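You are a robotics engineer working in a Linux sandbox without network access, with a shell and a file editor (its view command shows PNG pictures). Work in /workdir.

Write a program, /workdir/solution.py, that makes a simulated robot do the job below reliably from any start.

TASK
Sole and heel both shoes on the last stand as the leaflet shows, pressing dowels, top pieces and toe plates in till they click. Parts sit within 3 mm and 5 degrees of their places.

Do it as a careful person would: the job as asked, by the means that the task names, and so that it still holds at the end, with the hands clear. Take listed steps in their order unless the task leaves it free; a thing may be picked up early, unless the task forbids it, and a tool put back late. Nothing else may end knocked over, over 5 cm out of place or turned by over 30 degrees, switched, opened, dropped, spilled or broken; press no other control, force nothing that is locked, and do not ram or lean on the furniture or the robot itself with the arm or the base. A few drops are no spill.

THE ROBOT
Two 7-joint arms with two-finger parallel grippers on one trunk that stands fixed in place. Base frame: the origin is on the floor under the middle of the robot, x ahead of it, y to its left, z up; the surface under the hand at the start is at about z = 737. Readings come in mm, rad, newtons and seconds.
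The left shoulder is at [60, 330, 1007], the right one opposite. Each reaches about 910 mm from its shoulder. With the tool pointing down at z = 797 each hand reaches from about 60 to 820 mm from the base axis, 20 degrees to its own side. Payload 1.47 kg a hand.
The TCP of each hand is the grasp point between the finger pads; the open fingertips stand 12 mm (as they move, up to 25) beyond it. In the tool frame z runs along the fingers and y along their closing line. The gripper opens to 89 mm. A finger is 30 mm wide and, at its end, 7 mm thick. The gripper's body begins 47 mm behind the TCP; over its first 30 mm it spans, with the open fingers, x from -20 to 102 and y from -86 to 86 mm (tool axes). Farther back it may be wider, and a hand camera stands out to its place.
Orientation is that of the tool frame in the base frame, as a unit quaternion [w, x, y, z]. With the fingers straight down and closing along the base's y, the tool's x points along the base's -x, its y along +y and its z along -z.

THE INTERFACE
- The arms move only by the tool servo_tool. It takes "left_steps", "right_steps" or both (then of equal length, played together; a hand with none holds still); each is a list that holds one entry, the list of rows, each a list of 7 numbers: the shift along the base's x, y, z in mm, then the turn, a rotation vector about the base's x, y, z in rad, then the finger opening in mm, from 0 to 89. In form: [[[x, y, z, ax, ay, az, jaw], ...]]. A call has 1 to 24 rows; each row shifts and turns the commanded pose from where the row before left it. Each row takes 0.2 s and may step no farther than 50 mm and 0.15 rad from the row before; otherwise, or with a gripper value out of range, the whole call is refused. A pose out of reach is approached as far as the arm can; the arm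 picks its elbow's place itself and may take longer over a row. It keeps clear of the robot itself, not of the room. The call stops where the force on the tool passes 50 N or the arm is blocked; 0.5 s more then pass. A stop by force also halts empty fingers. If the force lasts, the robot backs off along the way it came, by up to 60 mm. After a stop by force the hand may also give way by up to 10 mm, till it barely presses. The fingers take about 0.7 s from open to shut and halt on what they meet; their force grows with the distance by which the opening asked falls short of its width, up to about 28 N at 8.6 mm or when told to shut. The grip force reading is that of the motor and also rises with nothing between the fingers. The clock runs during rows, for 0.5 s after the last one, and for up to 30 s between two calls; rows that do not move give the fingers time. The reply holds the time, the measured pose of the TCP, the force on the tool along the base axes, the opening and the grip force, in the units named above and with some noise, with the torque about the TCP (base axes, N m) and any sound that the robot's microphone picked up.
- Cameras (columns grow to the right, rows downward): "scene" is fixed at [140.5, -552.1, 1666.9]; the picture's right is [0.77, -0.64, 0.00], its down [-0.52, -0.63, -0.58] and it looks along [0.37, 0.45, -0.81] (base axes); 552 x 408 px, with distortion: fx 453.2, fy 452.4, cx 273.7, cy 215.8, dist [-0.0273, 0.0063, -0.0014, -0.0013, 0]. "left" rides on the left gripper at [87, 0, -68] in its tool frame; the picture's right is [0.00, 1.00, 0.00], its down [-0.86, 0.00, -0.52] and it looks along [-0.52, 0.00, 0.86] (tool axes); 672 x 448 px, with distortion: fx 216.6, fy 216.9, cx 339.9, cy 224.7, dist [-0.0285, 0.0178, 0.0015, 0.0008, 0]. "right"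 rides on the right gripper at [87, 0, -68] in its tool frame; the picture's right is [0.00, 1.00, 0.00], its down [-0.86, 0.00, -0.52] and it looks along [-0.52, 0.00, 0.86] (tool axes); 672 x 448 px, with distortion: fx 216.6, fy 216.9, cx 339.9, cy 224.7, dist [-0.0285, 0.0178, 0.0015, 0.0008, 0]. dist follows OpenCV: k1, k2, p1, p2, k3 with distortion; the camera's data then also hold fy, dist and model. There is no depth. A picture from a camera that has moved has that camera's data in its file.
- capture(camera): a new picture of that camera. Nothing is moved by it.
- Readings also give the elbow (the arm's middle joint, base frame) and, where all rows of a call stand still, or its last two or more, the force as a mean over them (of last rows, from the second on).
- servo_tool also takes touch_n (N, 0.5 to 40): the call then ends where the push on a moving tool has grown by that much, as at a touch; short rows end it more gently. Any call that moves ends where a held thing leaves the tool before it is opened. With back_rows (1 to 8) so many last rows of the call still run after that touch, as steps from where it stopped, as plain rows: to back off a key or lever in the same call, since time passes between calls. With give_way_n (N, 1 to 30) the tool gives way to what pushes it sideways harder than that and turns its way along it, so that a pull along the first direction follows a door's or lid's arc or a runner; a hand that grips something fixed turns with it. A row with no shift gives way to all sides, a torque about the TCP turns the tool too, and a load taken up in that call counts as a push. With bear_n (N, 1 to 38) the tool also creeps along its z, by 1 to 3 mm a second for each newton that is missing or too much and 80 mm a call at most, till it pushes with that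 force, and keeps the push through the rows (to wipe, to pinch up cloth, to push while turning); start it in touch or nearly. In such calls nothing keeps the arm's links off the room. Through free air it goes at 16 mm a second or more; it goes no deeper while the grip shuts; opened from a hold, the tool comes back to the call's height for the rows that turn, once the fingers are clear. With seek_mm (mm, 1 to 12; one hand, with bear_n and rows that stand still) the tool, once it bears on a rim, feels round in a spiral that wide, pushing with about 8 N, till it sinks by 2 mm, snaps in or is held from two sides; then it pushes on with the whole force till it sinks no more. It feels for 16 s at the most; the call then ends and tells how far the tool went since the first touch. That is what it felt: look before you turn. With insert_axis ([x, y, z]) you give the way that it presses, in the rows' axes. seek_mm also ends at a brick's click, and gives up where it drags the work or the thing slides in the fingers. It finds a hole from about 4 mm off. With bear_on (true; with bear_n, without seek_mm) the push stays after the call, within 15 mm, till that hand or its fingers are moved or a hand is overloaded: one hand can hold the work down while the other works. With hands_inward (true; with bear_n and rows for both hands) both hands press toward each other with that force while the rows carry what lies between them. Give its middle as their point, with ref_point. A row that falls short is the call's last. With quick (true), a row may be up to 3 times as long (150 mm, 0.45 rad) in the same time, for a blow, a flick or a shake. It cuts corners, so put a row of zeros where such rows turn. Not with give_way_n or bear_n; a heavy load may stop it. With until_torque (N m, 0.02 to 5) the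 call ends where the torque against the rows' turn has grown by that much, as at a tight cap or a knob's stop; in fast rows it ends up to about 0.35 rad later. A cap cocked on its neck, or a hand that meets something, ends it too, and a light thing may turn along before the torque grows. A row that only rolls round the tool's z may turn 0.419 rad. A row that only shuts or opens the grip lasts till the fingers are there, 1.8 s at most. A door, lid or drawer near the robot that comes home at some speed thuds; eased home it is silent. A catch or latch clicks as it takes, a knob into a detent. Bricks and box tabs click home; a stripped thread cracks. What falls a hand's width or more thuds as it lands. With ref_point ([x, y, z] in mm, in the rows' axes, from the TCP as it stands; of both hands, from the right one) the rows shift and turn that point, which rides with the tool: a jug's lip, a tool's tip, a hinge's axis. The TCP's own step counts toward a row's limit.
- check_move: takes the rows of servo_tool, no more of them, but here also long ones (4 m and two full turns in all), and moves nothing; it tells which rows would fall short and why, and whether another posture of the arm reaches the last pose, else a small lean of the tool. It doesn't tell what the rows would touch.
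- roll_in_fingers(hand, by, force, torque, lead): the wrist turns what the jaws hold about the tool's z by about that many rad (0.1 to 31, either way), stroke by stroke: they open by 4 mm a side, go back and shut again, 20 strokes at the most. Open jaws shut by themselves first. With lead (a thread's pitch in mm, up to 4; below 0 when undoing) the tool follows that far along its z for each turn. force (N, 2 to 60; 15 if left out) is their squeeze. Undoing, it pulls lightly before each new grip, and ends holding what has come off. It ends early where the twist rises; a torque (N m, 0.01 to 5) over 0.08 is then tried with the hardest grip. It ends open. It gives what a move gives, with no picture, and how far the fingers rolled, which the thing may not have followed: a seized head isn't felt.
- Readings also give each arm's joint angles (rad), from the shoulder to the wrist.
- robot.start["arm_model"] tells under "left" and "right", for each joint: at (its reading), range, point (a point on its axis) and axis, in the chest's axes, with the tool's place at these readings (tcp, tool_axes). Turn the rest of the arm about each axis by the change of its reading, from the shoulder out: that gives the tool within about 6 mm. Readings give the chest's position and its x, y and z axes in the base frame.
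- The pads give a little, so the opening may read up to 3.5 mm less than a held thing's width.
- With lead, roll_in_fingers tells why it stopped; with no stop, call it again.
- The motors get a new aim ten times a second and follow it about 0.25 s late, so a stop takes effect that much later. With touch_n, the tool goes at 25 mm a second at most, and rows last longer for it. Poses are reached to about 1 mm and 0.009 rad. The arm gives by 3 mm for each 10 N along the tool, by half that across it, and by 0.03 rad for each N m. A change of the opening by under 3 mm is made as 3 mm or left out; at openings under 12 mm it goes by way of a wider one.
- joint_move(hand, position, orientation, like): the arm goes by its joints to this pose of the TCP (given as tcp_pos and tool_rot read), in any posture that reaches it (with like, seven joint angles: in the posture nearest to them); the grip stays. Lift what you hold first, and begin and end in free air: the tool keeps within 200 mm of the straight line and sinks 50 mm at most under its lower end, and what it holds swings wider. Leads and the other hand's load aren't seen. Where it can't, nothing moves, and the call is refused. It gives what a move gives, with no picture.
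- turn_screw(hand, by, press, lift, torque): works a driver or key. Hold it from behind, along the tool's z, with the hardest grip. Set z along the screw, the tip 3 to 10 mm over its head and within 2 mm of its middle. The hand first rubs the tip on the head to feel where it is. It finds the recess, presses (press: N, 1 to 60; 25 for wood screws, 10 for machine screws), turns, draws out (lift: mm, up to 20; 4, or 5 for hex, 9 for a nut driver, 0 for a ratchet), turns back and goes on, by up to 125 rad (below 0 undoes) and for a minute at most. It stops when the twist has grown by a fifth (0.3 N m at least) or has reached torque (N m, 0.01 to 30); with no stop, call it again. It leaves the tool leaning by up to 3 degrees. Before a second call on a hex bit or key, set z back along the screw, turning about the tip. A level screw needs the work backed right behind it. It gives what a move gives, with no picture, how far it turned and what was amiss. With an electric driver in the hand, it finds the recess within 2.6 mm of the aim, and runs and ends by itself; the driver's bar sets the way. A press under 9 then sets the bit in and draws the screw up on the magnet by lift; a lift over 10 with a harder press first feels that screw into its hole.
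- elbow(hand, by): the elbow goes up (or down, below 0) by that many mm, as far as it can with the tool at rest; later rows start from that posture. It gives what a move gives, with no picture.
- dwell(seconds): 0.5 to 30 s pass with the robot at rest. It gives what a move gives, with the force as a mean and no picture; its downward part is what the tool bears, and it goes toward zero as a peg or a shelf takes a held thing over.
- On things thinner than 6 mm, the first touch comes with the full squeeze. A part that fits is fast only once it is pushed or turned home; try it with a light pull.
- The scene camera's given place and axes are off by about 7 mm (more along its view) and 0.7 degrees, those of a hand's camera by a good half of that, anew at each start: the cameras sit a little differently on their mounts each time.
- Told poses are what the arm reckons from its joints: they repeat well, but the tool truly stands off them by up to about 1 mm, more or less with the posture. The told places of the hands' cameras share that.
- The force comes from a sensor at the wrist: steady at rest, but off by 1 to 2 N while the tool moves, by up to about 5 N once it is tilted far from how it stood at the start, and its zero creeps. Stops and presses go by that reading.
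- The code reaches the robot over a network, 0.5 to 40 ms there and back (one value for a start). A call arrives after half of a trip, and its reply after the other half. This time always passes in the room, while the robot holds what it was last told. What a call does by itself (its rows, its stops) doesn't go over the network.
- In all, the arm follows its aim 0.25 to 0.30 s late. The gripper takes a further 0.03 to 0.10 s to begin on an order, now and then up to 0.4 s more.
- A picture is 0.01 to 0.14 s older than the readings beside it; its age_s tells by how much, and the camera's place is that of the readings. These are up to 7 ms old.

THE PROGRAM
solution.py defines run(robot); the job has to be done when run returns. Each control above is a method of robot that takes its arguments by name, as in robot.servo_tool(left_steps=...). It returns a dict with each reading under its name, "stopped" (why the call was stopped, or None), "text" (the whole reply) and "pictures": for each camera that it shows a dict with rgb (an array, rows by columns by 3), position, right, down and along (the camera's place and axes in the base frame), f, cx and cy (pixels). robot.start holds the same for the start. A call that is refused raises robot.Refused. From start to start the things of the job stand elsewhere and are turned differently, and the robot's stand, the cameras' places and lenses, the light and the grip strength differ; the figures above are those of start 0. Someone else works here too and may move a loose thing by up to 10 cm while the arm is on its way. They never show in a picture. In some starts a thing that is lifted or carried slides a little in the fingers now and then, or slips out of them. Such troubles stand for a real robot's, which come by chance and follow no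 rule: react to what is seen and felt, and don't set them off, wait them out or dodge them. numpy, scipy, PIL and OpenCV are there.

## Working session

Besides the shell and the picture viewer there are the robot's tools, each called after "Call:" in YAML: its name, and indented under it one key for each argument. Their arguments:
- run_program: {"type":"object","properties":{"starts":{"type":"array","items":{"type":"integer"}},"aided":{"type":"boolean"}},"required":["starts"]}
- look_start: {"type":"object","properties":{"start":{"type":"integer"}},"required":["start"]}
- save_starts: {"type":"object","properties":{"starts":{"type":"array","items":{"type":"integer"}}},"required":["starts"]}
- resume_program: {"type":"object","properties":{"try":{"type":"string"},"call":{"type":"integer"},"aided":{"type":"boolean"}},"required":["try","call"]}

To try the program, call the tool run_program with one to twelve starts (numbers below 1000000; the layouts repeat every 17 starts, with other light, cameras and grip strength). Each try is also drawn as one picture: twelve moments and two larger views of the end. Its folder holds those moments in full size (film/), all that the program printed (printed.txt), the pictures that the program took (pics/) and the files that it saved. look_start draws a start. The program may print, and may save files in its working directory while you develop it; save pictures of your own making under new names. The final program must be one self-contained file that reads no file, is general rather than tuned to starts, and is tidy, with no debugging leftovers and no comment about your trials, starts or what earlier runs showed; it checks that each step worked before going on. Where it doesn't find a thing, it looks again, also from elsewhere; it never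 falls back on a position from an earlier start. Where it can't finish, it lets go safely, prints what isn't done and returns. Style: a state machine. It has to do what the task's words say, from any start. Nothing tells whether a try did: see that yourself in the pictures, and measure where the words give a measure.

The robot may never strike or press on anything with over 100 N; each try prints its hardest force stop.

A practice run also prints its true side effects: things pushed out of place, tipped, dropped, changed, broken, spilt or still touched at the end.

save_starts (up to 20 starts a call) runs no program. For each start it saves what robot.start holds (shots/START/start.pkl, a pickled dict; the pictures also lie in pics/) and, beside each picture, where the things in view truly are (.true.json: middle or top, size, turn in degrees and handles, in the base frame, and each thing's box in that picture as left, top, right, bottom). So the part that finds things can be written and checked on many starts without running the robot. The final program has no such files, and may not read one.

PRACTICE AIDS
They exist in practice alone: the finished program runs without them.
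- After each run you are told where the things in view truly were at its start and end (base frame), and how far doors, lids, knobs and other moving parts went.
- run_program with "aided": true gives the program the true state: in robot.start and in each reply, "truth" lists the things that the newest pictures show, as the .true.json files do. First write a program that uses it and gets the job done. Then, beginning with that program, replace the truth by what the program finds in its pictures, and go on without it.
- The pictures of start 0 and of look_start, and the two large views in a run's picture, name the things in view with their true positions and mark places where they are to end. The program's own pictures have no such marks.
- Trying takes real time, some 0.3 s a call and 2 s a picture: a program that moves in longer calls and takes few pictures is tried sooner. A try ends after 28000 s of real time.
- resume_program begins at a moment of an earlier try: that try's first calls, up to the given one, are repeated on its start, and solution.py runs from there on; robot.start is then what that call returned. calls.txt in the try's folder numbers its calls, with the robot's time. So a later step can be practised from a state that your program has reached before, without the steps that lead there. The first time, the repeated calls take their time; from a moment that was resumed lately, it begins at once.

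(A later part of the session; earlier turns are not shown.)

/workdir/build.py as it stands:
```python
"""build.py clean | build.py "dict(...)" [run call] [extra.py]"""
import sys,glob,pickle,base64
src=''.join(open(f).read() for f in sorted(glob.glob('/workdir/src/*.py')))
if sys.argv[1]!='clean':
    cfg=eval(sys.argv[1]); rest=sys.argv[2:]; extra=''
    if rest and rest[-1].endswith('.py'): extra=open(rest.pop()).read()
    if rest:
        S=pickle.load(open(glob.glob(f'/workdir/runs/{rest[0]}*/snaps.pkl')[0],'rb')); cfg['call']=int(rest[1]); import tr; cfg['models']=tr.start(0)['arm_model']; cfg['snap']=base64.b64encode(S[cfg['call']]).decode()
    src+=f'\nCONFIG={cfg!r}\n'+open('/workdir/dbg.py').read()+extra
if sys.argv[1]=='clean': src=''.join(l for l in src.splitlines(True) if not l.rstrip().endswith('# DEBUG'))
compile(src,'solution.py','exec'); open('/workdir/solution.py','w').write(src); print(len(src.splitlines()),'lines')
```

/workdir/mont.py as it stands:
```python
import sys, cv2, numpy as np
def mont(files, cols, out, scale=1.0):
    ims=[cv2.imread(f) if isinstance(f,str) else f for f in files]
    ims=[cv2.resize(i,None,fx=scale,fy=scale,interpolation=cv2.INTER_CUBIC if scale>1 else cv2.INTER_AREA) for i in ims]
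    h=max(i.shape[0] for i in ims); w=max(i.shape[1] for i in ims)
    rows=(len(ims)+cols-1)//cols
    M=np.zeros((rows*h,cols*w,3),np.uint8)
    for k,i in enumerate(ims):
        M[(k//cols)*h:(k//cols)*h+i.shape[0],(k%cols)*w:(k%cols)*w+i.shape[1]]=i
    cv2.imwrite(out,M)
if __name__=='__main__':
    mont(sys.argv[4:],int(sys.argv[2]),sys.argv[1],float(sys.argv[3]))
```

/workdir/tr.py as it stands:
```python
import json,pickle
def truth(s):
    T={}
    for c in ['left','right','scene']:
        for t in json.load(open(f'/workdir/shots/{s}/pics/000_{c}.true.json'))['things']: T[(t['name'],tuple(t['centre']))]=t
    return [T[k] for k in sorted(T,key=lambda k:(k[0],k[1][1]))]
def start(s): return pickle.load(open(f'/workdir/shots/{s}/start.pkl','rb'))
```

View /workdir/runs/058_start90/film.png

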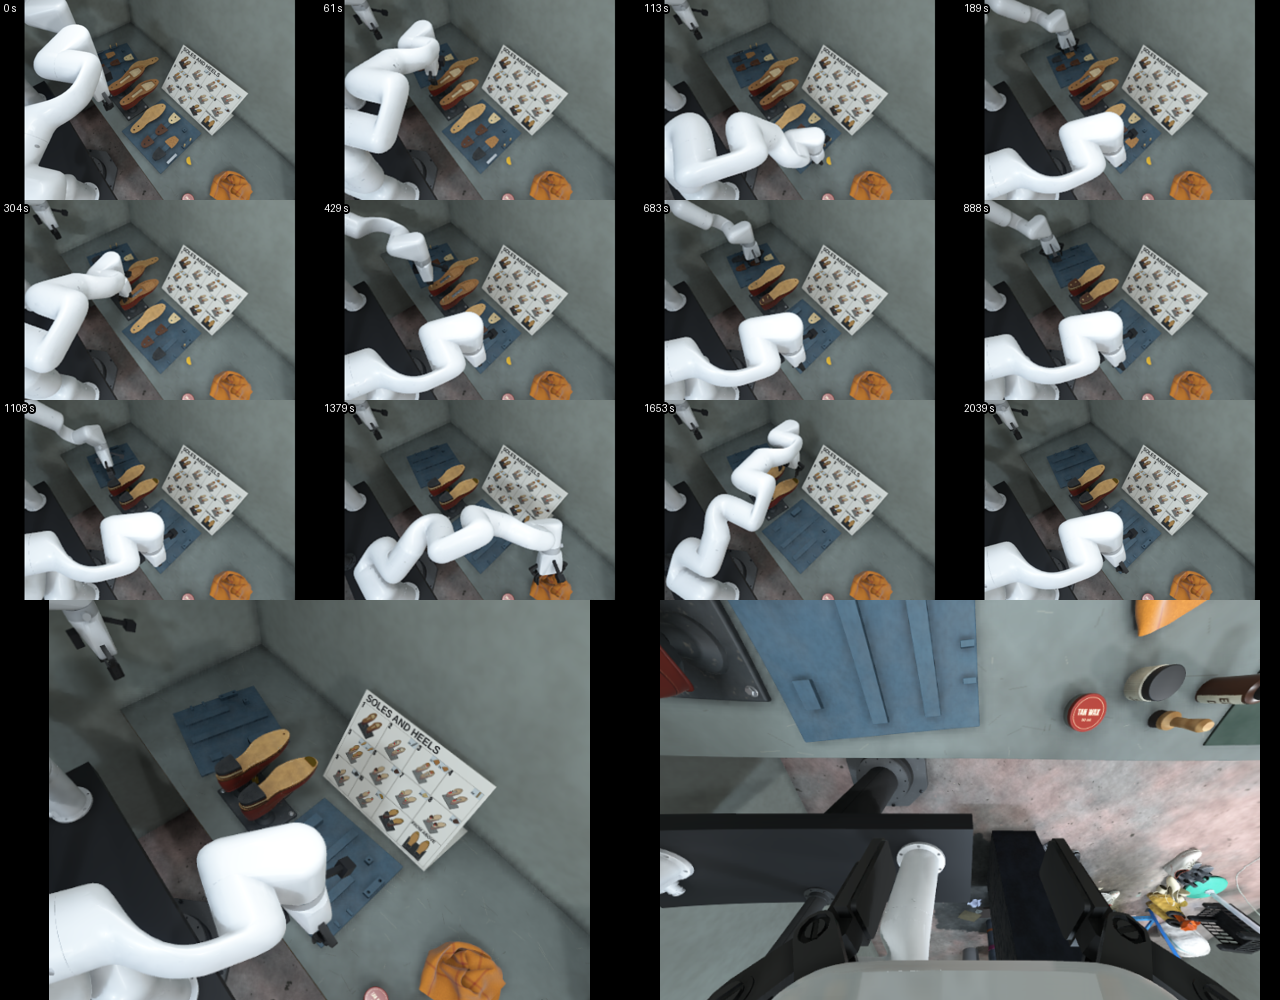

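```bash
cd /workdir && ls runs/058_start90 runs/058_start95 && ls runs/058_start90/pics | tail -5 && cat off.py && cat dbg.py
```

```text
runs/058_start90:
calls.txt
film
film.png
pics
printed.txt
solution.py

runs/058_start95:
calls.txt
film
film.png
pics
printed.txt
solution.py
895_left.png
898_right.json
898_right.png
900_right.json
900_right.png
import glob,time,sys,pickle,zlib
OFFLINE=True; CONFIG={}
for f in sorted(glob.glob('/workdir/src/*.py')): exec(compile(open(f).read(),f,'exec'))
exec(compile(open('/workdir/dbg.py').read(),'dbg.py','exec'))
from tr import *
from mont import mont
SH=_SHAPES; ps=_ps; ST=_S; rawfit=_fit
def rd(run): return (glob.glob(f'/workdir/runs/{run}') or glob.glob('/workdir/runs/'+run.replace('/','_start')) or glob.glob(f'/workdir/runs/{run}*'))[0]
def view(run,n):
    d=pickle.load(open(f'{rd(run)}/view_{int(n):03d}.pkl','rb')); p=d['picture']; p['rgb']=cv2.imdecode(p['png'],1)[:,:,::-1]
    o=None
    if d['obstacles']: o=Obstacles.__new__(Obstacles); o.__dict__=d['obstacles']
    v=View(p,d['fix'],d['grey'],d['tool'],d['opening'],o); v.n=int(n); v.truth=d.get('truth'); return v
def snap(run,call=None):
    S=pickle.load(open(rd(run)+'/snaps.pkl','rb'))
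    class R: start=start(0)
    job=Job.__new__(Job); name,job.__dict__=_unpickle(zlib.decompress(S[call if call is not None else min(S)]),Link(R))
    for a in job.arms.values():
        if not hasattr(a,'model'): a.model,a.chest,a.room=R.start['arm_model'][a.side],frame(0,0,1007),job.bench.fixtures()
        a.rest=shifted(DOWN, a.shoulder + [310, -110 * MIRROR[a.side], 20])
    return job
def draw(im,v,shape,pose,c=(0,255,0),sc=1,o=(0,0)):
    P=apply(pose,shape.contour(v,pose)[0])
    for p,s in zip(v.project(P),v.shows(P)): cv2.circle(im,tuple(((p+.5-o)*sc-.5).round().astype(int)),0 if sc<2 else 1,c if s else (0,0,255),-1)
def image(v,sc=1): return cv2.resize(np.ascontiguousarray(v.rgb[:,:,::-1].astype(np.uint8)),None,fx=sc,fy=sc,interpolation=cv2.INTER_CUBIC if sc>1 else cv2.INTER_AREA)
if __name__=='__main__':
    # off.py cols scale run:n ...   (suffix - for no overlay)
    cols,sc=int(sys.argv[1]),float(sys.argv[2]); ims=[]
    for a in sys.argv[3:]:
        if ':' in a: run,a=a.split(':')
        v=view(run,a.rstrip('-')); im=image(v,sc)
        if not a.endswith('-'):
            for k,ns,pose in pickle.load(open(rd(run)+'/fits.pkl','rb')):
                if v.n in ns: draw(im,v,SH[k],pose,(0,255,0),sc)
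        cv2.putText(im,f'{run}:{a}',(5,20),0,0.6,(0,255,255),2); ims.append(im)
    mont(ims,cols,'/workdir/v/a.png')
import builtins; say=builtins.print


# ================= development only =================
import pickle as _pk, time as _time, os as _os, traceback as _tb, builtins as _bi, io as _io, base64 as _b64, zlib as _zl
np.set_printoptions(precision=2, suppress=True, linewidth=220)
_LOG = open('log.txt', 'w') if not globals().get('OFFLINE') else None
def _log(*a):
    if _LOG: _bi.print(*a, file=_LOG); _LOG.flush()
    else: _bi.print(*a)
def print(*a):
    _log('>>>', *a)
    if _LOG and (CONFIG.get('loud') or CONFIG.get('snap') or 'Traceback' in str(a[0])): _bi.print(*a)
_S = dict(calls=0, pics=0, quiet=0, t0=_time.time(), snap=0)
_SHAPES = {f'{k}': v for k, v in list(globals().items()) if isinstance(v, Shape)}
_SHAPES.update({f'SHOE_{k}': v for k, v in SHOES.items()}); _SHAPES.update({f'SOLE_{k}': v for k, v in SOLES.items()}); _SHAPES.update({f'CORK_{k}': v for k, v in CORKS.items()})
def _ps(p): return f'{p[:3,3]} yaw {yaw_of(p):.1f} tilt {tilt_of(p):.1f}'
def _elb(h):
    a = _S.get('job') and _S['job'].arms[h]
    if not a: return ''
    p = a.posture(a.tool); al = unit(p.wrist - a.shoulder); e = a.reading('elbow') - a.shoulder; e = e - (e @ al) * al; up = unit(UP - al[2] * al)
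    return f'E{np.degrees(np.arctan2(e @ np.cross(up, al), e @ up)) * MIRROR[h]:.0f}/{norm(a.reading("elbow") - p.elbow):.0f}/{p.stretch:.0f}'
_call = Link.call
def _call2(self, control, **a):
    r = _call(self, control, **a); _S['calls'] += 1
    if control == 'capture':
        _S['pics'] += 1
        if 'truth' in r: _S['truth'] = r['truth']
        return r
    h = a.get('hand') or ('left' if 'left_steps' in a else 'right')
    rows = a.get(h + '_steps', [[]])[0]
    ex = {k: v for k, v in r.items() if not (k.startswith('left_') or k.startswith('right_') or 'joints allow' in k or k in ('stopped', 'text', 'clock', 'chest position', 'chest axes', 'pictures', 'truth'))}
    _log(f'   #{_S["calls"]} t{r["clock"]:.0f} {h[0]} {control if control!="servo_tool" else len(rows)}', np.sum(rows, 0)[:3] if rows else '', f'j{rows[-1][6]:.0f}' if rows else '',
         {k: v for k, v in a.items() if 'steps' not in k and k != 'insert_axis'} or '', '->', r[h + '_tcp_pos'], 'F', r[h + '_contact_force'], 'o', r[h + '_opening'], 'g', r[h + '_grip_force'],
         'q567', np.degrees(r[h + '_joint angles']).round(), _elb(h), (r['stopped'] or '')[:70], ex or '')
    return r
Link.call = _call2
_view = Arm.view
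def _view2(self, picture, obstacles=None):
    v = _view(self, picture, obstacles); v.n = _S['pics']
    if _LOG:
        p = {k: x for k, x in picture.items() if k != 'rgb'}; p['png'] = cv2.imencode('.png', np.ascontiguousarray(picture['rgb'][:, :, ::-1]))[1]
        _pk.dump(dict(picture=p, fix=self.fix, grey=self.grey, tool=self.tool, opening=self.opening, obstacles=obstacles and obstacles.__dict__, truth=_S.get('truth')), open(f'view_{v.n:03d}.pkl', 'wb'))
        _log(f'   view {v.n} {self.side}')
    return v
Arm.view = _view2
_fit = fit
_FITS = []
def fit(shape, views, guess, slack, *a, **k):
    s = _fit(shape, views, guess, slack, *a, **k)
    if not _S['quiet']:
        _log(f'  fit {shape.name} v{[v.n for v in views]} q{s.quality:.2f} s{s.seen:.2f} {_ps(s.pose)} d', shape.centre(s.pose) - shape.centre(guess), turn_vector(s.pose @ inverse(guess)))
        _FITS.append(([k for k, v in _SHAPES.items() if v is shape][0], [v.n for v in views], s.pose))
    return s
_locate = Bench.locate
def _locate2(self, shape, views, *a, **k):
    _S['quiet'] += 1; t = _time.time()
    try: r = _locate(self, shape, views, *a, **k)
    finally: _S['quiet'] -= 1
    _log(f'  locate {shape.name} v{[v.n for v in views]} {_time.time()-t:.1f}s', *[_ps(p.pose) for p in r])
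    for p in r: _FITS.append(([k for k, v in _SHAPES.items() if v is shape][0], [v.n for v in views], p.pose))
    return r
Bench.locate = _locate2
_cal = calibrate
def calibrate(*a):
    f, s = _cal(*a); _log('  calibrate', len(a[0]), f[:3, 3], turn_vector(f), _ps(s), a[3]); return f, s
class _P(_pk.Pickler):
    def persistent_id(s, o):
        if isinstance(o, Shape): return ('shape', [k for k, v in _SHAPES.items() if v is o][0])
        if isinstance(o, Link): return ('link', '')
        if isinstance(o, View): return ('none', '')
        if isinstance(o, type) and globals().get(o.__name__) is o: return ('class', o.__name__)
class _OldHold:
    def __new__(c, *a): return object.__new__(c)
def _unpickle(data, link):
    class U(_pk.Unpickler):
        def persistent_load(s, p): return dict(shape=_SHAPES.get(p[1]), link=link, none=None)[p[0]] if p[0] != 'class' else _OldHold if p[1] == 'Hold' and CONFIG.get('old') else globals()[p[1]]
    return U(_io.BytesIO(data)).load()
def _wrap(name):
    f = getattr(Job, name)
    def g(self):
        _S['job'] = self
        _log(f'== {name} [{20-len(self.steps)}]', self.steps and f'{self.step.shape.name} {self.step.side}', f'call {_S["calls"]} real {_time.time()-_S["t0"]:.0f}')
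        if _LOG and name in ('find', 'plan', 'align', 'insert', 'press', 'inspect', 'recover', 'search', 'grasp', 'finish'):
            b = _io.BytesIO(); _P(b).dump((name, self.__dict__)); _SNAPS.setdefault(_S['calls'], _zl.compress(b.getvalue()))
        if name == 'find' and (20 - len(self.steps) >= CONFIG.get('stop', 99) or _S['calls'] > CONFIG.get('cap', 850)): return None
        if name == 'find' and 20 - len(self.steps) in CONFIG.get('skip', ()):
            self.steps.pop(0); return self.find if self.steps else self.finish
        if name in CONFIG.get('hook', {}): return globals()[CONFIG['hook'][name]](self, f)
        if name == 'approach':
            h = self.hold; _log(f'  plan {h.arm.side} cost {h.cost:.0f} w{h.grip.width} {tuple(h.manner)} pick {_ps(h.pick@h.tool)} put {_ps(h.put@h.tool)}')
            if h.cost > 90 or self.errand != 'insert': print('HOLD', h.arm.side[0], round(h.cost), round(h.grip.width), tuple(map(int, h.manner)), 'via ' + self.errand if self.errand != 'insert' else '')
        return f(self)
    g.__name__ = name
    setattr(Job, name, g)
_SNAPS = {}
_names = list(Job.__dict__)
for _n in _names[_names.index('find_stand'):]:
    if not _n.startswith('_'): _wrap(_n)
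_run = run
def run(robot):
    try:
        if CONFIG.get('snap'):
            link = Link(robot); job = Job.__new__(Job)
            name, job.__dict__ = _unpickle(_zl.decompress(_b64.b64decode(CONFIG['snap'])), link)
            _S['calls'] = CONFIG['call']
            if not hasattr(job, 'failures'):
                job.failures, job.visited, job.place, job.presses, job.hold = [], [], None, 0, None
                for a in job.arms.values(): a.load = 0
                job.bench.leads = [Lead(*l, 180) for l in job.bench.leads]
            if not hasattr(job, 'unsurveyed'): job.unsurveyed = []
            if not hasattr(job, 'pressed'): job.pressed = CONFIG.get('pressed') and globals()[CONFIG['pressed']](job) or []
            if not hasattr(job, 'wary'): job.wary = False
            for a in job.arms.values():
                if not hasattr(a, 'model'): a.model, a.chest, a.room = CONFIG['models'][a.side], frame(0, 0, 1007), job.bench.fixtures()
                a.rest = shifted(DOWN, a.shoulder + [310, -110 * MIRROR[a.side], 20]); a.trail = [a.aim]
            job.run(getattr(job, CONFIG.get('state', name)))
        else: _run(robot)
    except Exception:
        print(_tb.format_exc())
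    finally:
        _pk.dump(_FITS, open('fits.pkl', 'wb')); _pk.dump(_SNAPS, open('snaps.pkl', 'wb'))
        print(f'calls {_S["calls"]} pics {_S["pics"]} real {_time.time()-_S["t0"]:.0f}')
```

```bash
cd /workdir && cat mont.py && ls runs/058_start90/pics/*.png | wc -l && ls runs/058_start90/pics/*.png | xargs -n1 basename | tr '\n' ' ' | sed 's/\.png//g; s/_left/l/g; s/_right/r/g'; echo; sed -n 500,506p runs/058_start90/calls.txt | cut -c1-200
```

```text
import sys, cv2, numpy as np
def mont(files, cols, out, scale=1.0):
    ims=[cv2.imread(f) if isinstance(f,str) else f for f in files]
    ims=[cv2.resize(i,None,fx=scale,fy=scale,interpolation=cv2.INTER_CUBIC if scale>1 else cv2.INTER_AREA) for i in ims]
    h=max(i.shape[0] for i in ims); w=max(i.shape[1] for i in ims)
    rows=(len(ims)+cols-1)//cols
    M=np.zeros((rows*h,cols*w,3),np.uint8)
    for k,i in enumerate(ims):
        M[(k//cols)*h:(k//cols)*h+i.shape[0],(k%cols)*w:(k%cols)*w+i.shape[1]]=i
    cv2.imwrite(out,M)
if __name__=='__main__':
    mont(sys.argv[4:],int(sys.argv[2]),sys.argv[1],float(sys.argv[3]))
186
000l 000r 000_scene 001l 002r 010l 013l 015l 018l 024l 028l 042r 045r 047r 050r 056r 059r 062r 064r 074r 080r 095l 097l 105l 111l 118l 121l 128l 133l 142r 144r 154r 160r 167r 169r 177r 195r 197r 205r 234l 236l 244l 264l 266l 276l 296l 299l 310l 318l 325r 327r 337r 346r 353r 355r 364r 372r 380l 382l 388l 394l 400l 402l 409l 419l 426r 428r 436r 446r 452r 454r 462r 469r 476l 478l 486l 496l 501l 504l 514l 520l 528r 531r 537r 542r 552r 554r 561r 570r 572r 585l 587l 589l 591l 593l 595l 597l 599l 602l 604l 607r 609r 611r 614r 617r 620r 627l 629l 635r 639r 643r 646r 648r 650r 652r 655r 658r 660r 662r 665r 667r 669r 671r 675r 678l 680l 683r 685r 688l 691l 697r 700r 707l 709l 713r 715r 718l 721l 725r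 732r 738l 741l 750r 753r 756r 758r 762r 764r 766r 768r 771l 773l 785r 787r 797l 799l 803r 805r 808l 810l 813r 815r 819l 821l 825r 827r 842l 844l 853r 858r 864l 866l 869r 871r 874r 876r 879r 881r 883r 885r 887r 889r 893l 895l 898r 900r 
500 987.7 s servo_tool
501 987.7 s capture
502 989.7 s servo_tool
503 989.7 s capture
504 991.5 s servo_tool
505 992.7 s servo_tool
506 995.0 s servo_tool
```

View /workdir/runs/058_start95/film.png

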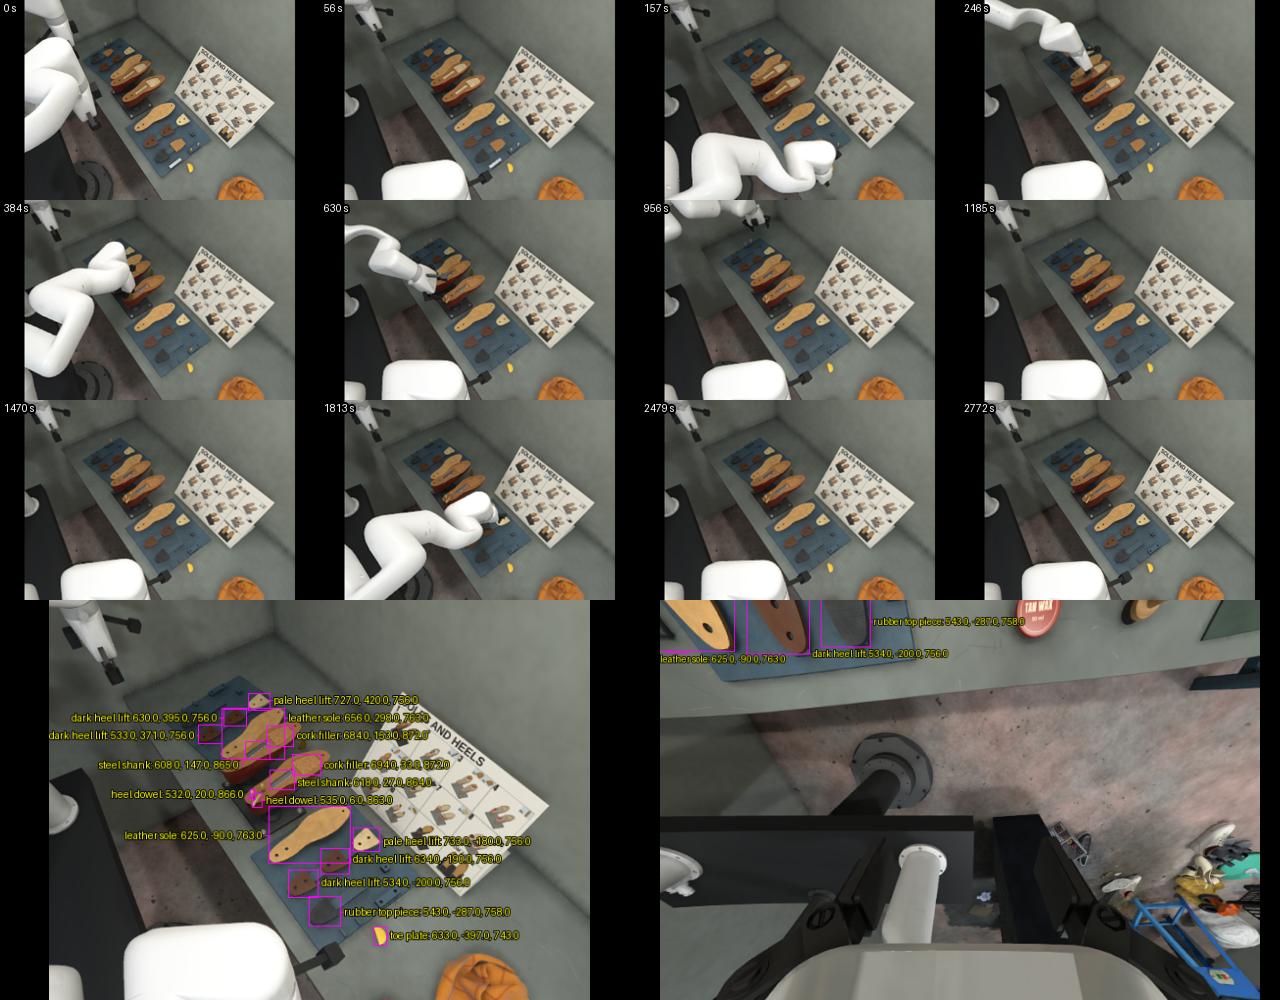

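```bash
cd /workdir && P=runs/058_start90/pics; python3 mont.py v/a.png 3 0.75 $P/024_left.png $P/585_left.png $P/587_left.png $P/589_left.png $P/591_left.png $P/595_left.png $P/599_left.png $P/602_left.png $P/604_left.png; ls runs/058_start95/pics/*.png | xargs -n1 basename | head -90 | tr '\n' ' ' | sed 's/\.png//g; s/_left/l/g; s/_right/r/g'
```

```text
000l 000r 000_scene 001l 002r 016l 018l 025l 027l 034l 036l 050r 053r 055r 058r 064r 067r 078l 082l 086r 089r 092r 094r 1004l 1021l 1023l 102r 1050r 1053r 1068l 1070l 1089r 1091r 1102l 1104l 1107l 1109l 110r 1119r 1123r 1133l 1135l 1139r 1141r 1145l 1147l 1157r 1159r 1170l 1172l 1177r 1179r 1186l 1188l 1191r 1193r 1207l 1210l 1216r 1218r 1223l 1225l 1227l 1229l 1231l 1233l 1237l 1239l 1242r 1244r 1252l 1254l 1257r 1259r 1263l 1265l 1268r 1270r 1275l 1277l 1282r 1284r 1291l 1293l 1296r 1298r 129l 1301l 1303l 1306r xargs: basename: terminated by signal 13
```

View /workdir/v/a.png

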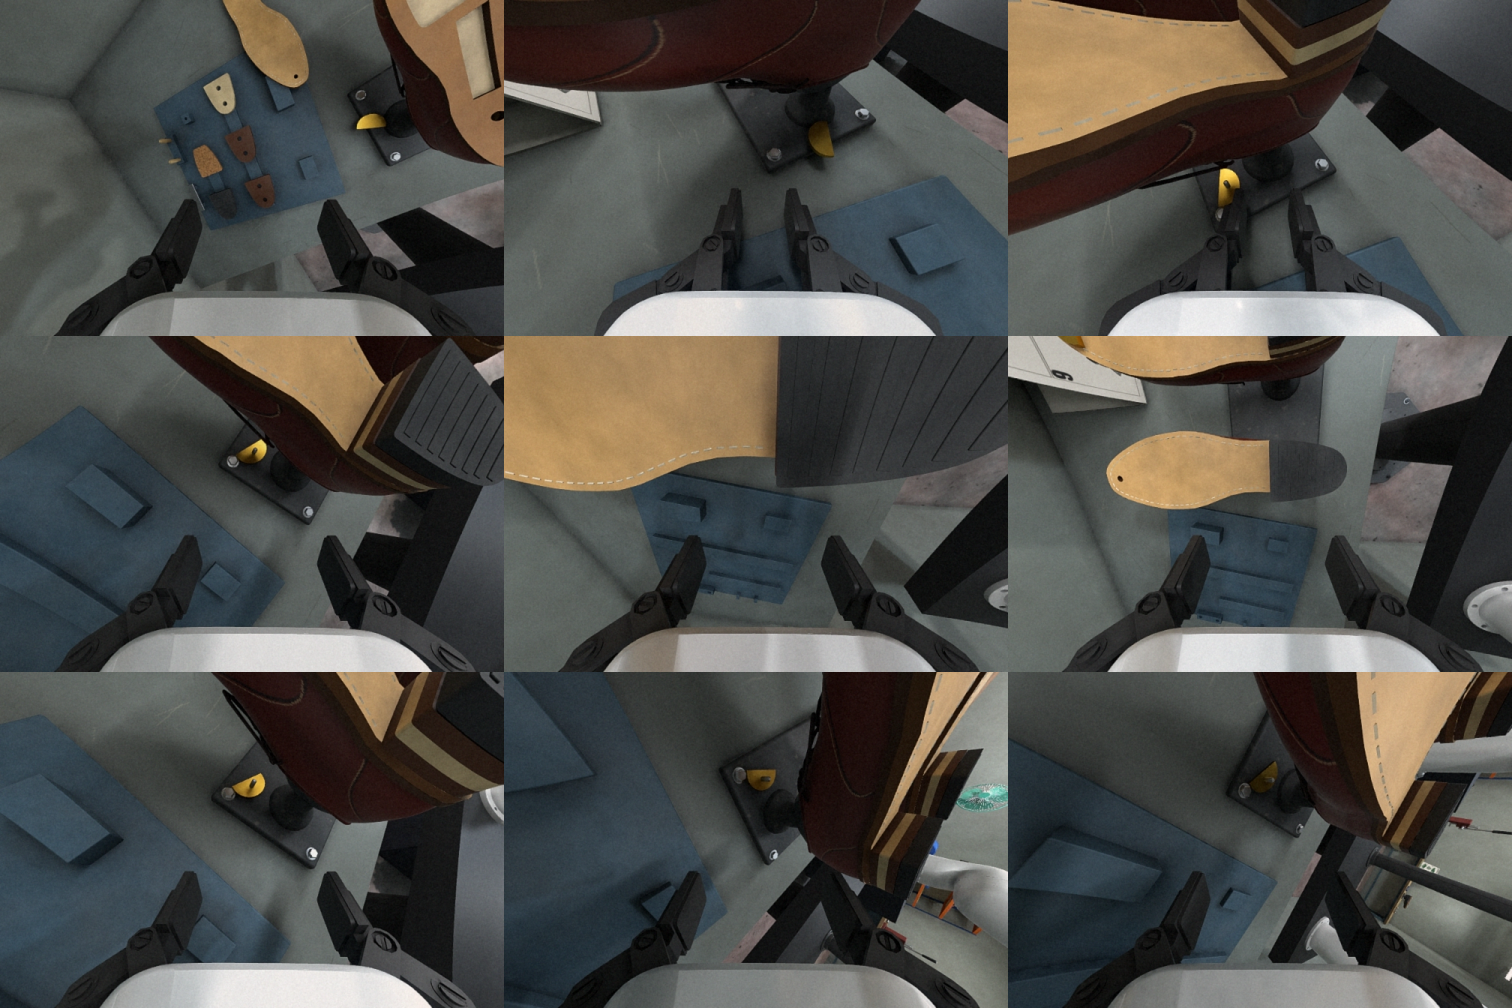

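```bash
cd /workdir && P=runs/058_start95/pics; ls $P/*.png | xargs -n1 basename | sort -n | sed -n 20,75p | tr '\n' ' ' | sed 's/\.png//g; s/_left/l/g; s/_right/r/g'; cat runs/058_start95/printed.txt | cut -c1-200
```

```text
086r 089r 092r 094r 102r 110r 129l 132l 140l 146l 161l 163l 172l 178l 185r 187r 195r 204r 211r 217r 220r 222r 224r 231r 252r 254r 263r 284l 286l 291r 293r 298r 309l 311l 314l 316l 321l 348l 351l 354l 357l 381r 383r 389l 391l 401r 404r 430l 432l 436r 440r 448l 450l 455r 457r 461l Setback: the cork filler does not go in
Setback: the dowel does not go home
Setback: the dowel does not go in
Setback: the dowel does not go home
Not done: dowel (left shoe), sole (left shoe), sole (right shoe), dark lift (right shoe), dark lift (left shoe), pale lift (left shoe), pale lift (right shoe), dark lift (right shoe), dark lift (left 
```

```bash
cd /workdir && P=runs/058_start95/pics; python3 mont.py v/a.png 3 0.75 $P/224_right.png $P/231_right.png $P/254_right.png $P/263_right.png $P/286_left.png $P/291_right.png $P/293_right.png $P/298_right.png $P/309_left.png $P/316_left.png $P/321_left.png $P/348_left.png
```

```text
(no output)
```

View /workdir/v/a.png

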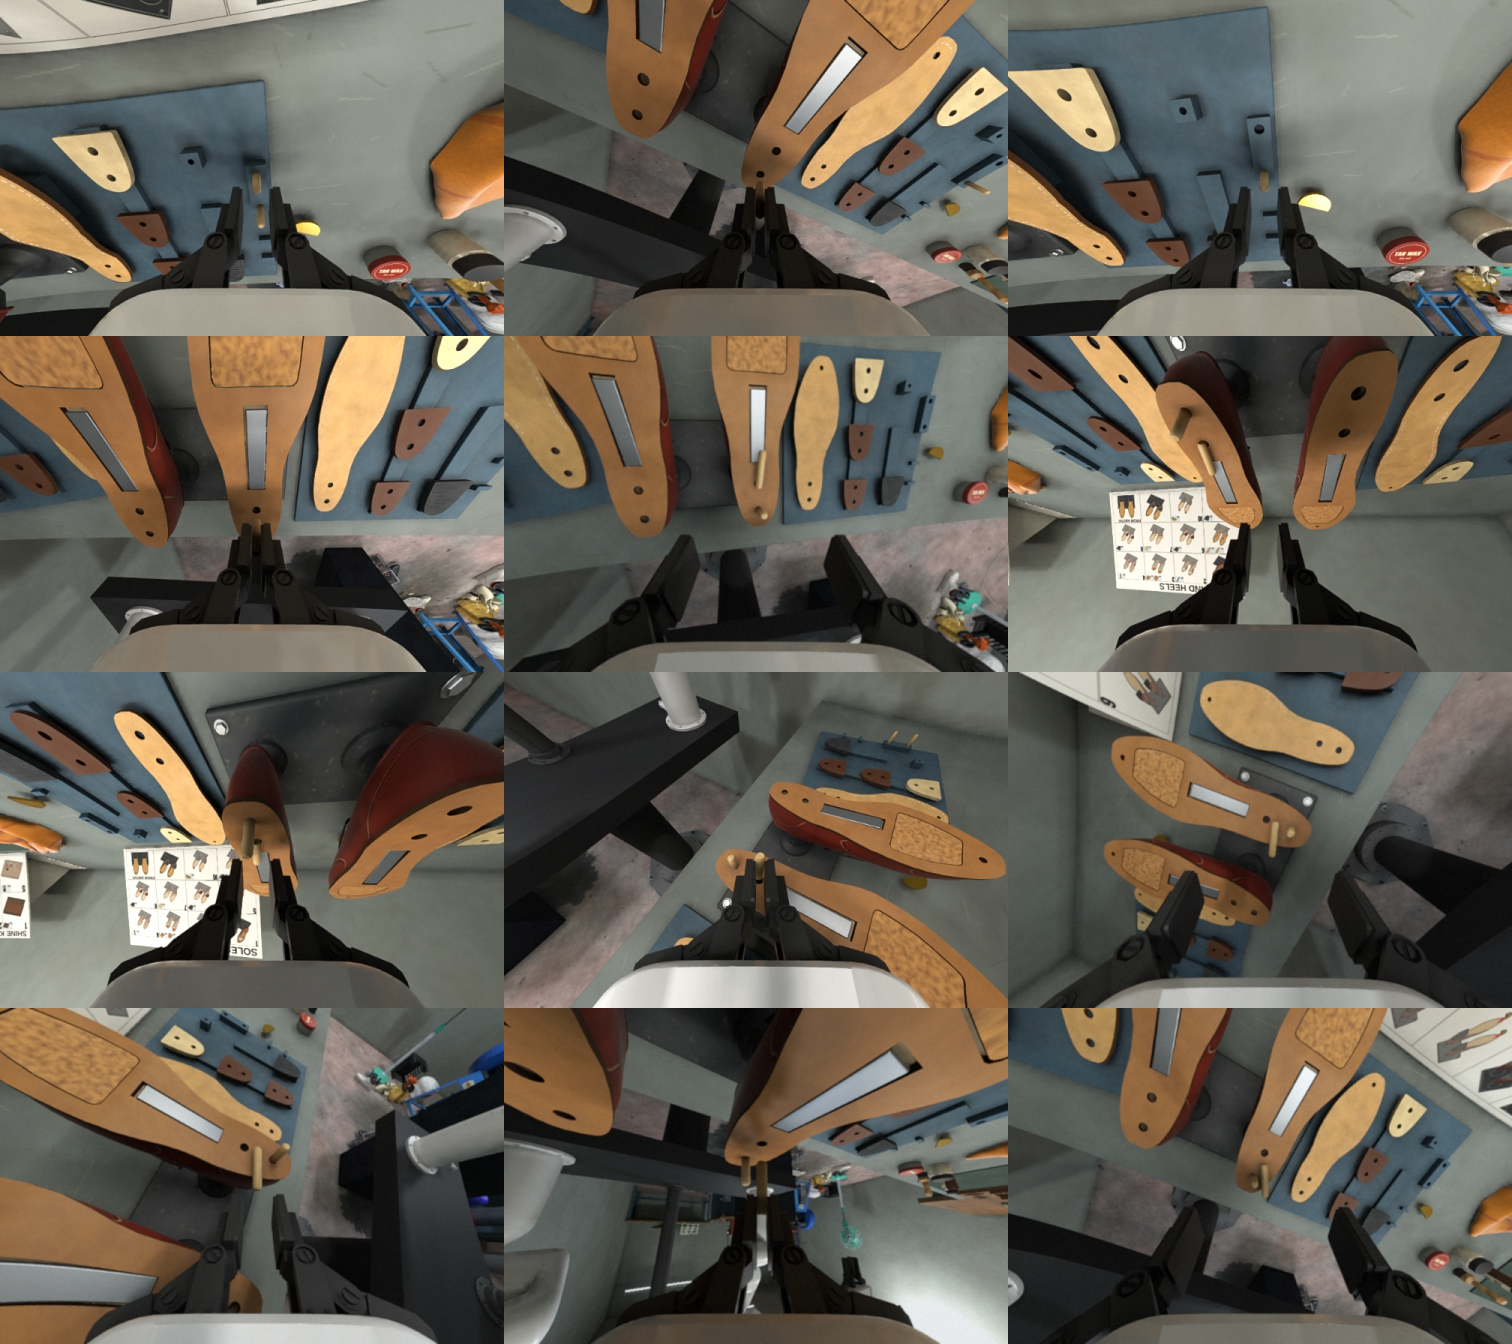

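```bash
cd /workdir && cp solution.py clean_v12.py && python3 build.py "dict(cap=700)" && sed -n 255,286p runs/058_start95/calls.txt | tr '\n' ';'
```

```text
2432 lines
255 511.1 s servo_tool;256 512.8 s servo_tool;257 516.3 s servo_tool;258 516.4 s capture;259 518.0 s servo_tool;260 519.1 s servo_tool;261 521.2 s servo_tool;262 522.6 s servo_tool;263 524.3 s servo_tool;264 525.6 s servo_tool;265 531.1 s servo_tool;266 532.3 s servo_tool;267 537.6 s servo_tool;268 537.7 s capture;269 540.5 s servo_tool;270 540.5 s capture;271 566.0 s servo_tool;272 566.0 s capture;273 569.3 s servo_tool;274 569.3 s capture;275 571.5 s servo_tool;276 573.5 s servo_tool;277 575.1 s servo_tool;278 580.3 s servo_tool;279 580.3 s capture;280 581.9 s servo_tool;281 583.1 s servo_tool;282 585.4 s servo_tool;283 587.0 s servo_tool;284 588.6 s servo_tool;285 591.2 s servo_tool;286 593.7 s servo_tool;
```

Call:
run_program:
  starts: [90,95]

```text
start 90: the program ran to its end; ended at 1088 s after 534 calls; force stops 0; side effects: none; picture: runs/059_start90/film.png
truly, at the start (base frame, mm): steel shank middle [484.0, -445.0, 764.0], turned 5.0 degrees; cork filler middle [545.0, -377.0, 764.0], turned 5.0 degrees; leather sole middle [526.0, -191.0, 772.0], turned 5.0 degrees; dark heel lift middle [435.0, -299.0, 765.0], turned 5.0 degrees; pale heel lift middle [634.0, -282.0, 765.0], turned 5.0 degrees; dark heel lift middle [534.0, -290.0, 765.0], turned 5.0 degrees; steel shank middle [564.0, 448.0, 764.0], turned -10.0 degrees; cork filler middle [619.0, 373.0, 764.0], turned -10.0 degrees; leather sole middle [749.0, 155.0, 765.0], turned -179.0 degrees; dark heel lift middle [502.0, 307.0, 765.0], turned -10.0 degrees; pale heel lift middle [699.0, 271.0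, 765.0], turned -10.0 degrees; dark heel lift middle [600.0, 289.0, 765.0], turned -10.0 degrees; heel dowel middle [576.0, -435.0, 773.0], turned 5.0 degrees; heel dowel middle [621.0, -431.0, 773.0], turned 5.0 degrees; rubber top piece middle [442.0, -387.0, 766.0], turned 5.0 degrees; toe plate middle [542.0, -504.0, 752.0], turned 148.0 degrees
truly, at the end (base frame, mm): leather sole middle [557.0, -79.0, 878.0], turned 0.0 degrees; dark heel lift middle [469.0, -79.0, 888.0], turned 0.0 degrees; pale heel lift middle [469.0, -79.0, 882.0], turned 0.0 degrees; dark heel lift middle [469.0, -79.0, 876.0], turned 0.0 degrees; leather sole middle [558.0, 40.0, 878.0], turned 0.0 degrees; dark heel lift middle [470.0, 41.0, 888.0], turned -1.0 degrees; pale heel lift middle [470.0, 41.0, 882.0], turned -1.0 degrees; dark heel lift middle [470.0, 41.0, 876.0], turned 0.0 degrees; rubber top piece middle [469.0, -79.0, 896.0], turned 1.0 degrees; toe plate middle [665.0, -84.0, 884.0], turned 0.0 degrees; rubber top piece middle [469.0, 41.0, 896.0], turned -2.0 degrees; toe plate middle [666.0, 44.0, 884.0], turned -1.0 degrees; wax tin middle [419.0, -634.0, 757.0], turned -90.0 degrees; parts board middle [536.0, -298.0, 760.0], turned -85.0 degrees; cream jar middle [459.0, -714.0, 768.0], turned -90.0 degrees; parts board middle [603.0, 296.0, 760.0], turned -100.0 degrees

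start 95: the program ran to its end; ended at 1171 s after 597 calls; force stops 2, the hardest at 66 N; side effects: none; picture: runs/059_start95/film.png
truly, at the start (base frame, mm): steel shank middle [585.0, -346.0, 755.0], turned 6.0 degrees; cork filler middle [646.0, -276.0, 755.0], turned 6.0 degrees; leather sole middle [625.0, -90.0, 763.0], turned 6.0 degrees; dark heel lift middle [534.0, -200.0, 756.0], turned 6.0 degrees; pale heel lift middle [733.0, -180.0, 756.0], turned 6.0 degrees; dark heel lift middle [634.0, -190.0, 756.0], turned 6.0 degrees; steel shank middle [531.0, 525.0, 755.0], turned 14.0 degrees; cork filler middle [612.0, 480.0, 755.0], turned 14.0 degrees; leather sole middle [656.0, 298.0, 763.0], turned 14.0 degrees; dark heel lift middle [533.0, 371.0, 756.0], turned 14.0 degrees; pale heel lift middle [727.0, 420.0, 756.0], turned 14.0 degrees; dark heel lift middle [630.0, 395.0, 756.0], turned 14.0 degrees; heel dowel middle [677.0, -335.0, 764.0], turned 6.0 degrees; heel dowel middle [722.0, -330.0, 764.0], turned 6.0 degrees; rubber top piece middle [543.0, -287.0, 758.0], turned 6.0 degrees; toe plate middle [633.0, -397.0, 743.0], turned -17.0 degrees
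truly, at the end (base frame, mm): leather sole middle [634.0, 29.0, 869.0], turned 5.0 degrees; dark heel lift middle [546.0, 21.0, 879.0], turned 5.0 degrees; pale heel lift middle [547.0, 21.0, 873.0], turned 5.0 degrees; dark heel lift middle [546.0, 21.0, 867.0], turned 5.0 degrees; leather sole middle [624.0, 148.0, 869.0], turned 5.0 degrees; dark heel lift middle [536.0, 141.0, 867.0], turned 5.0 degrees; pale heel lift middle [536.0, 141.0, 873.0], turned 5.0 degrees; dark heel lift middle [536.0, 141.0, 879.0], turned 5.0 degrees; rubber top piece middle [546.0, 21.0, 887.0], turned 6.0 degrees; toe plate middle [731.0, 161.0, 876.0], turned 4.0 degrees; rubber top piece middle [536.0, 141.0, 887.0], turned 5.0 degrees; toe plate middle [742.0, 34.0, 876.0], turned 5.0 degrees; wax tin middle [546.0, -536.0, 749.0], turned -85.0 degrees; parts board middle [629.0, 403.0, 752.0], turned -76.0 degrees; dauber middle [548.0, -671.0, 774.0], turned -85.0 degrees
```

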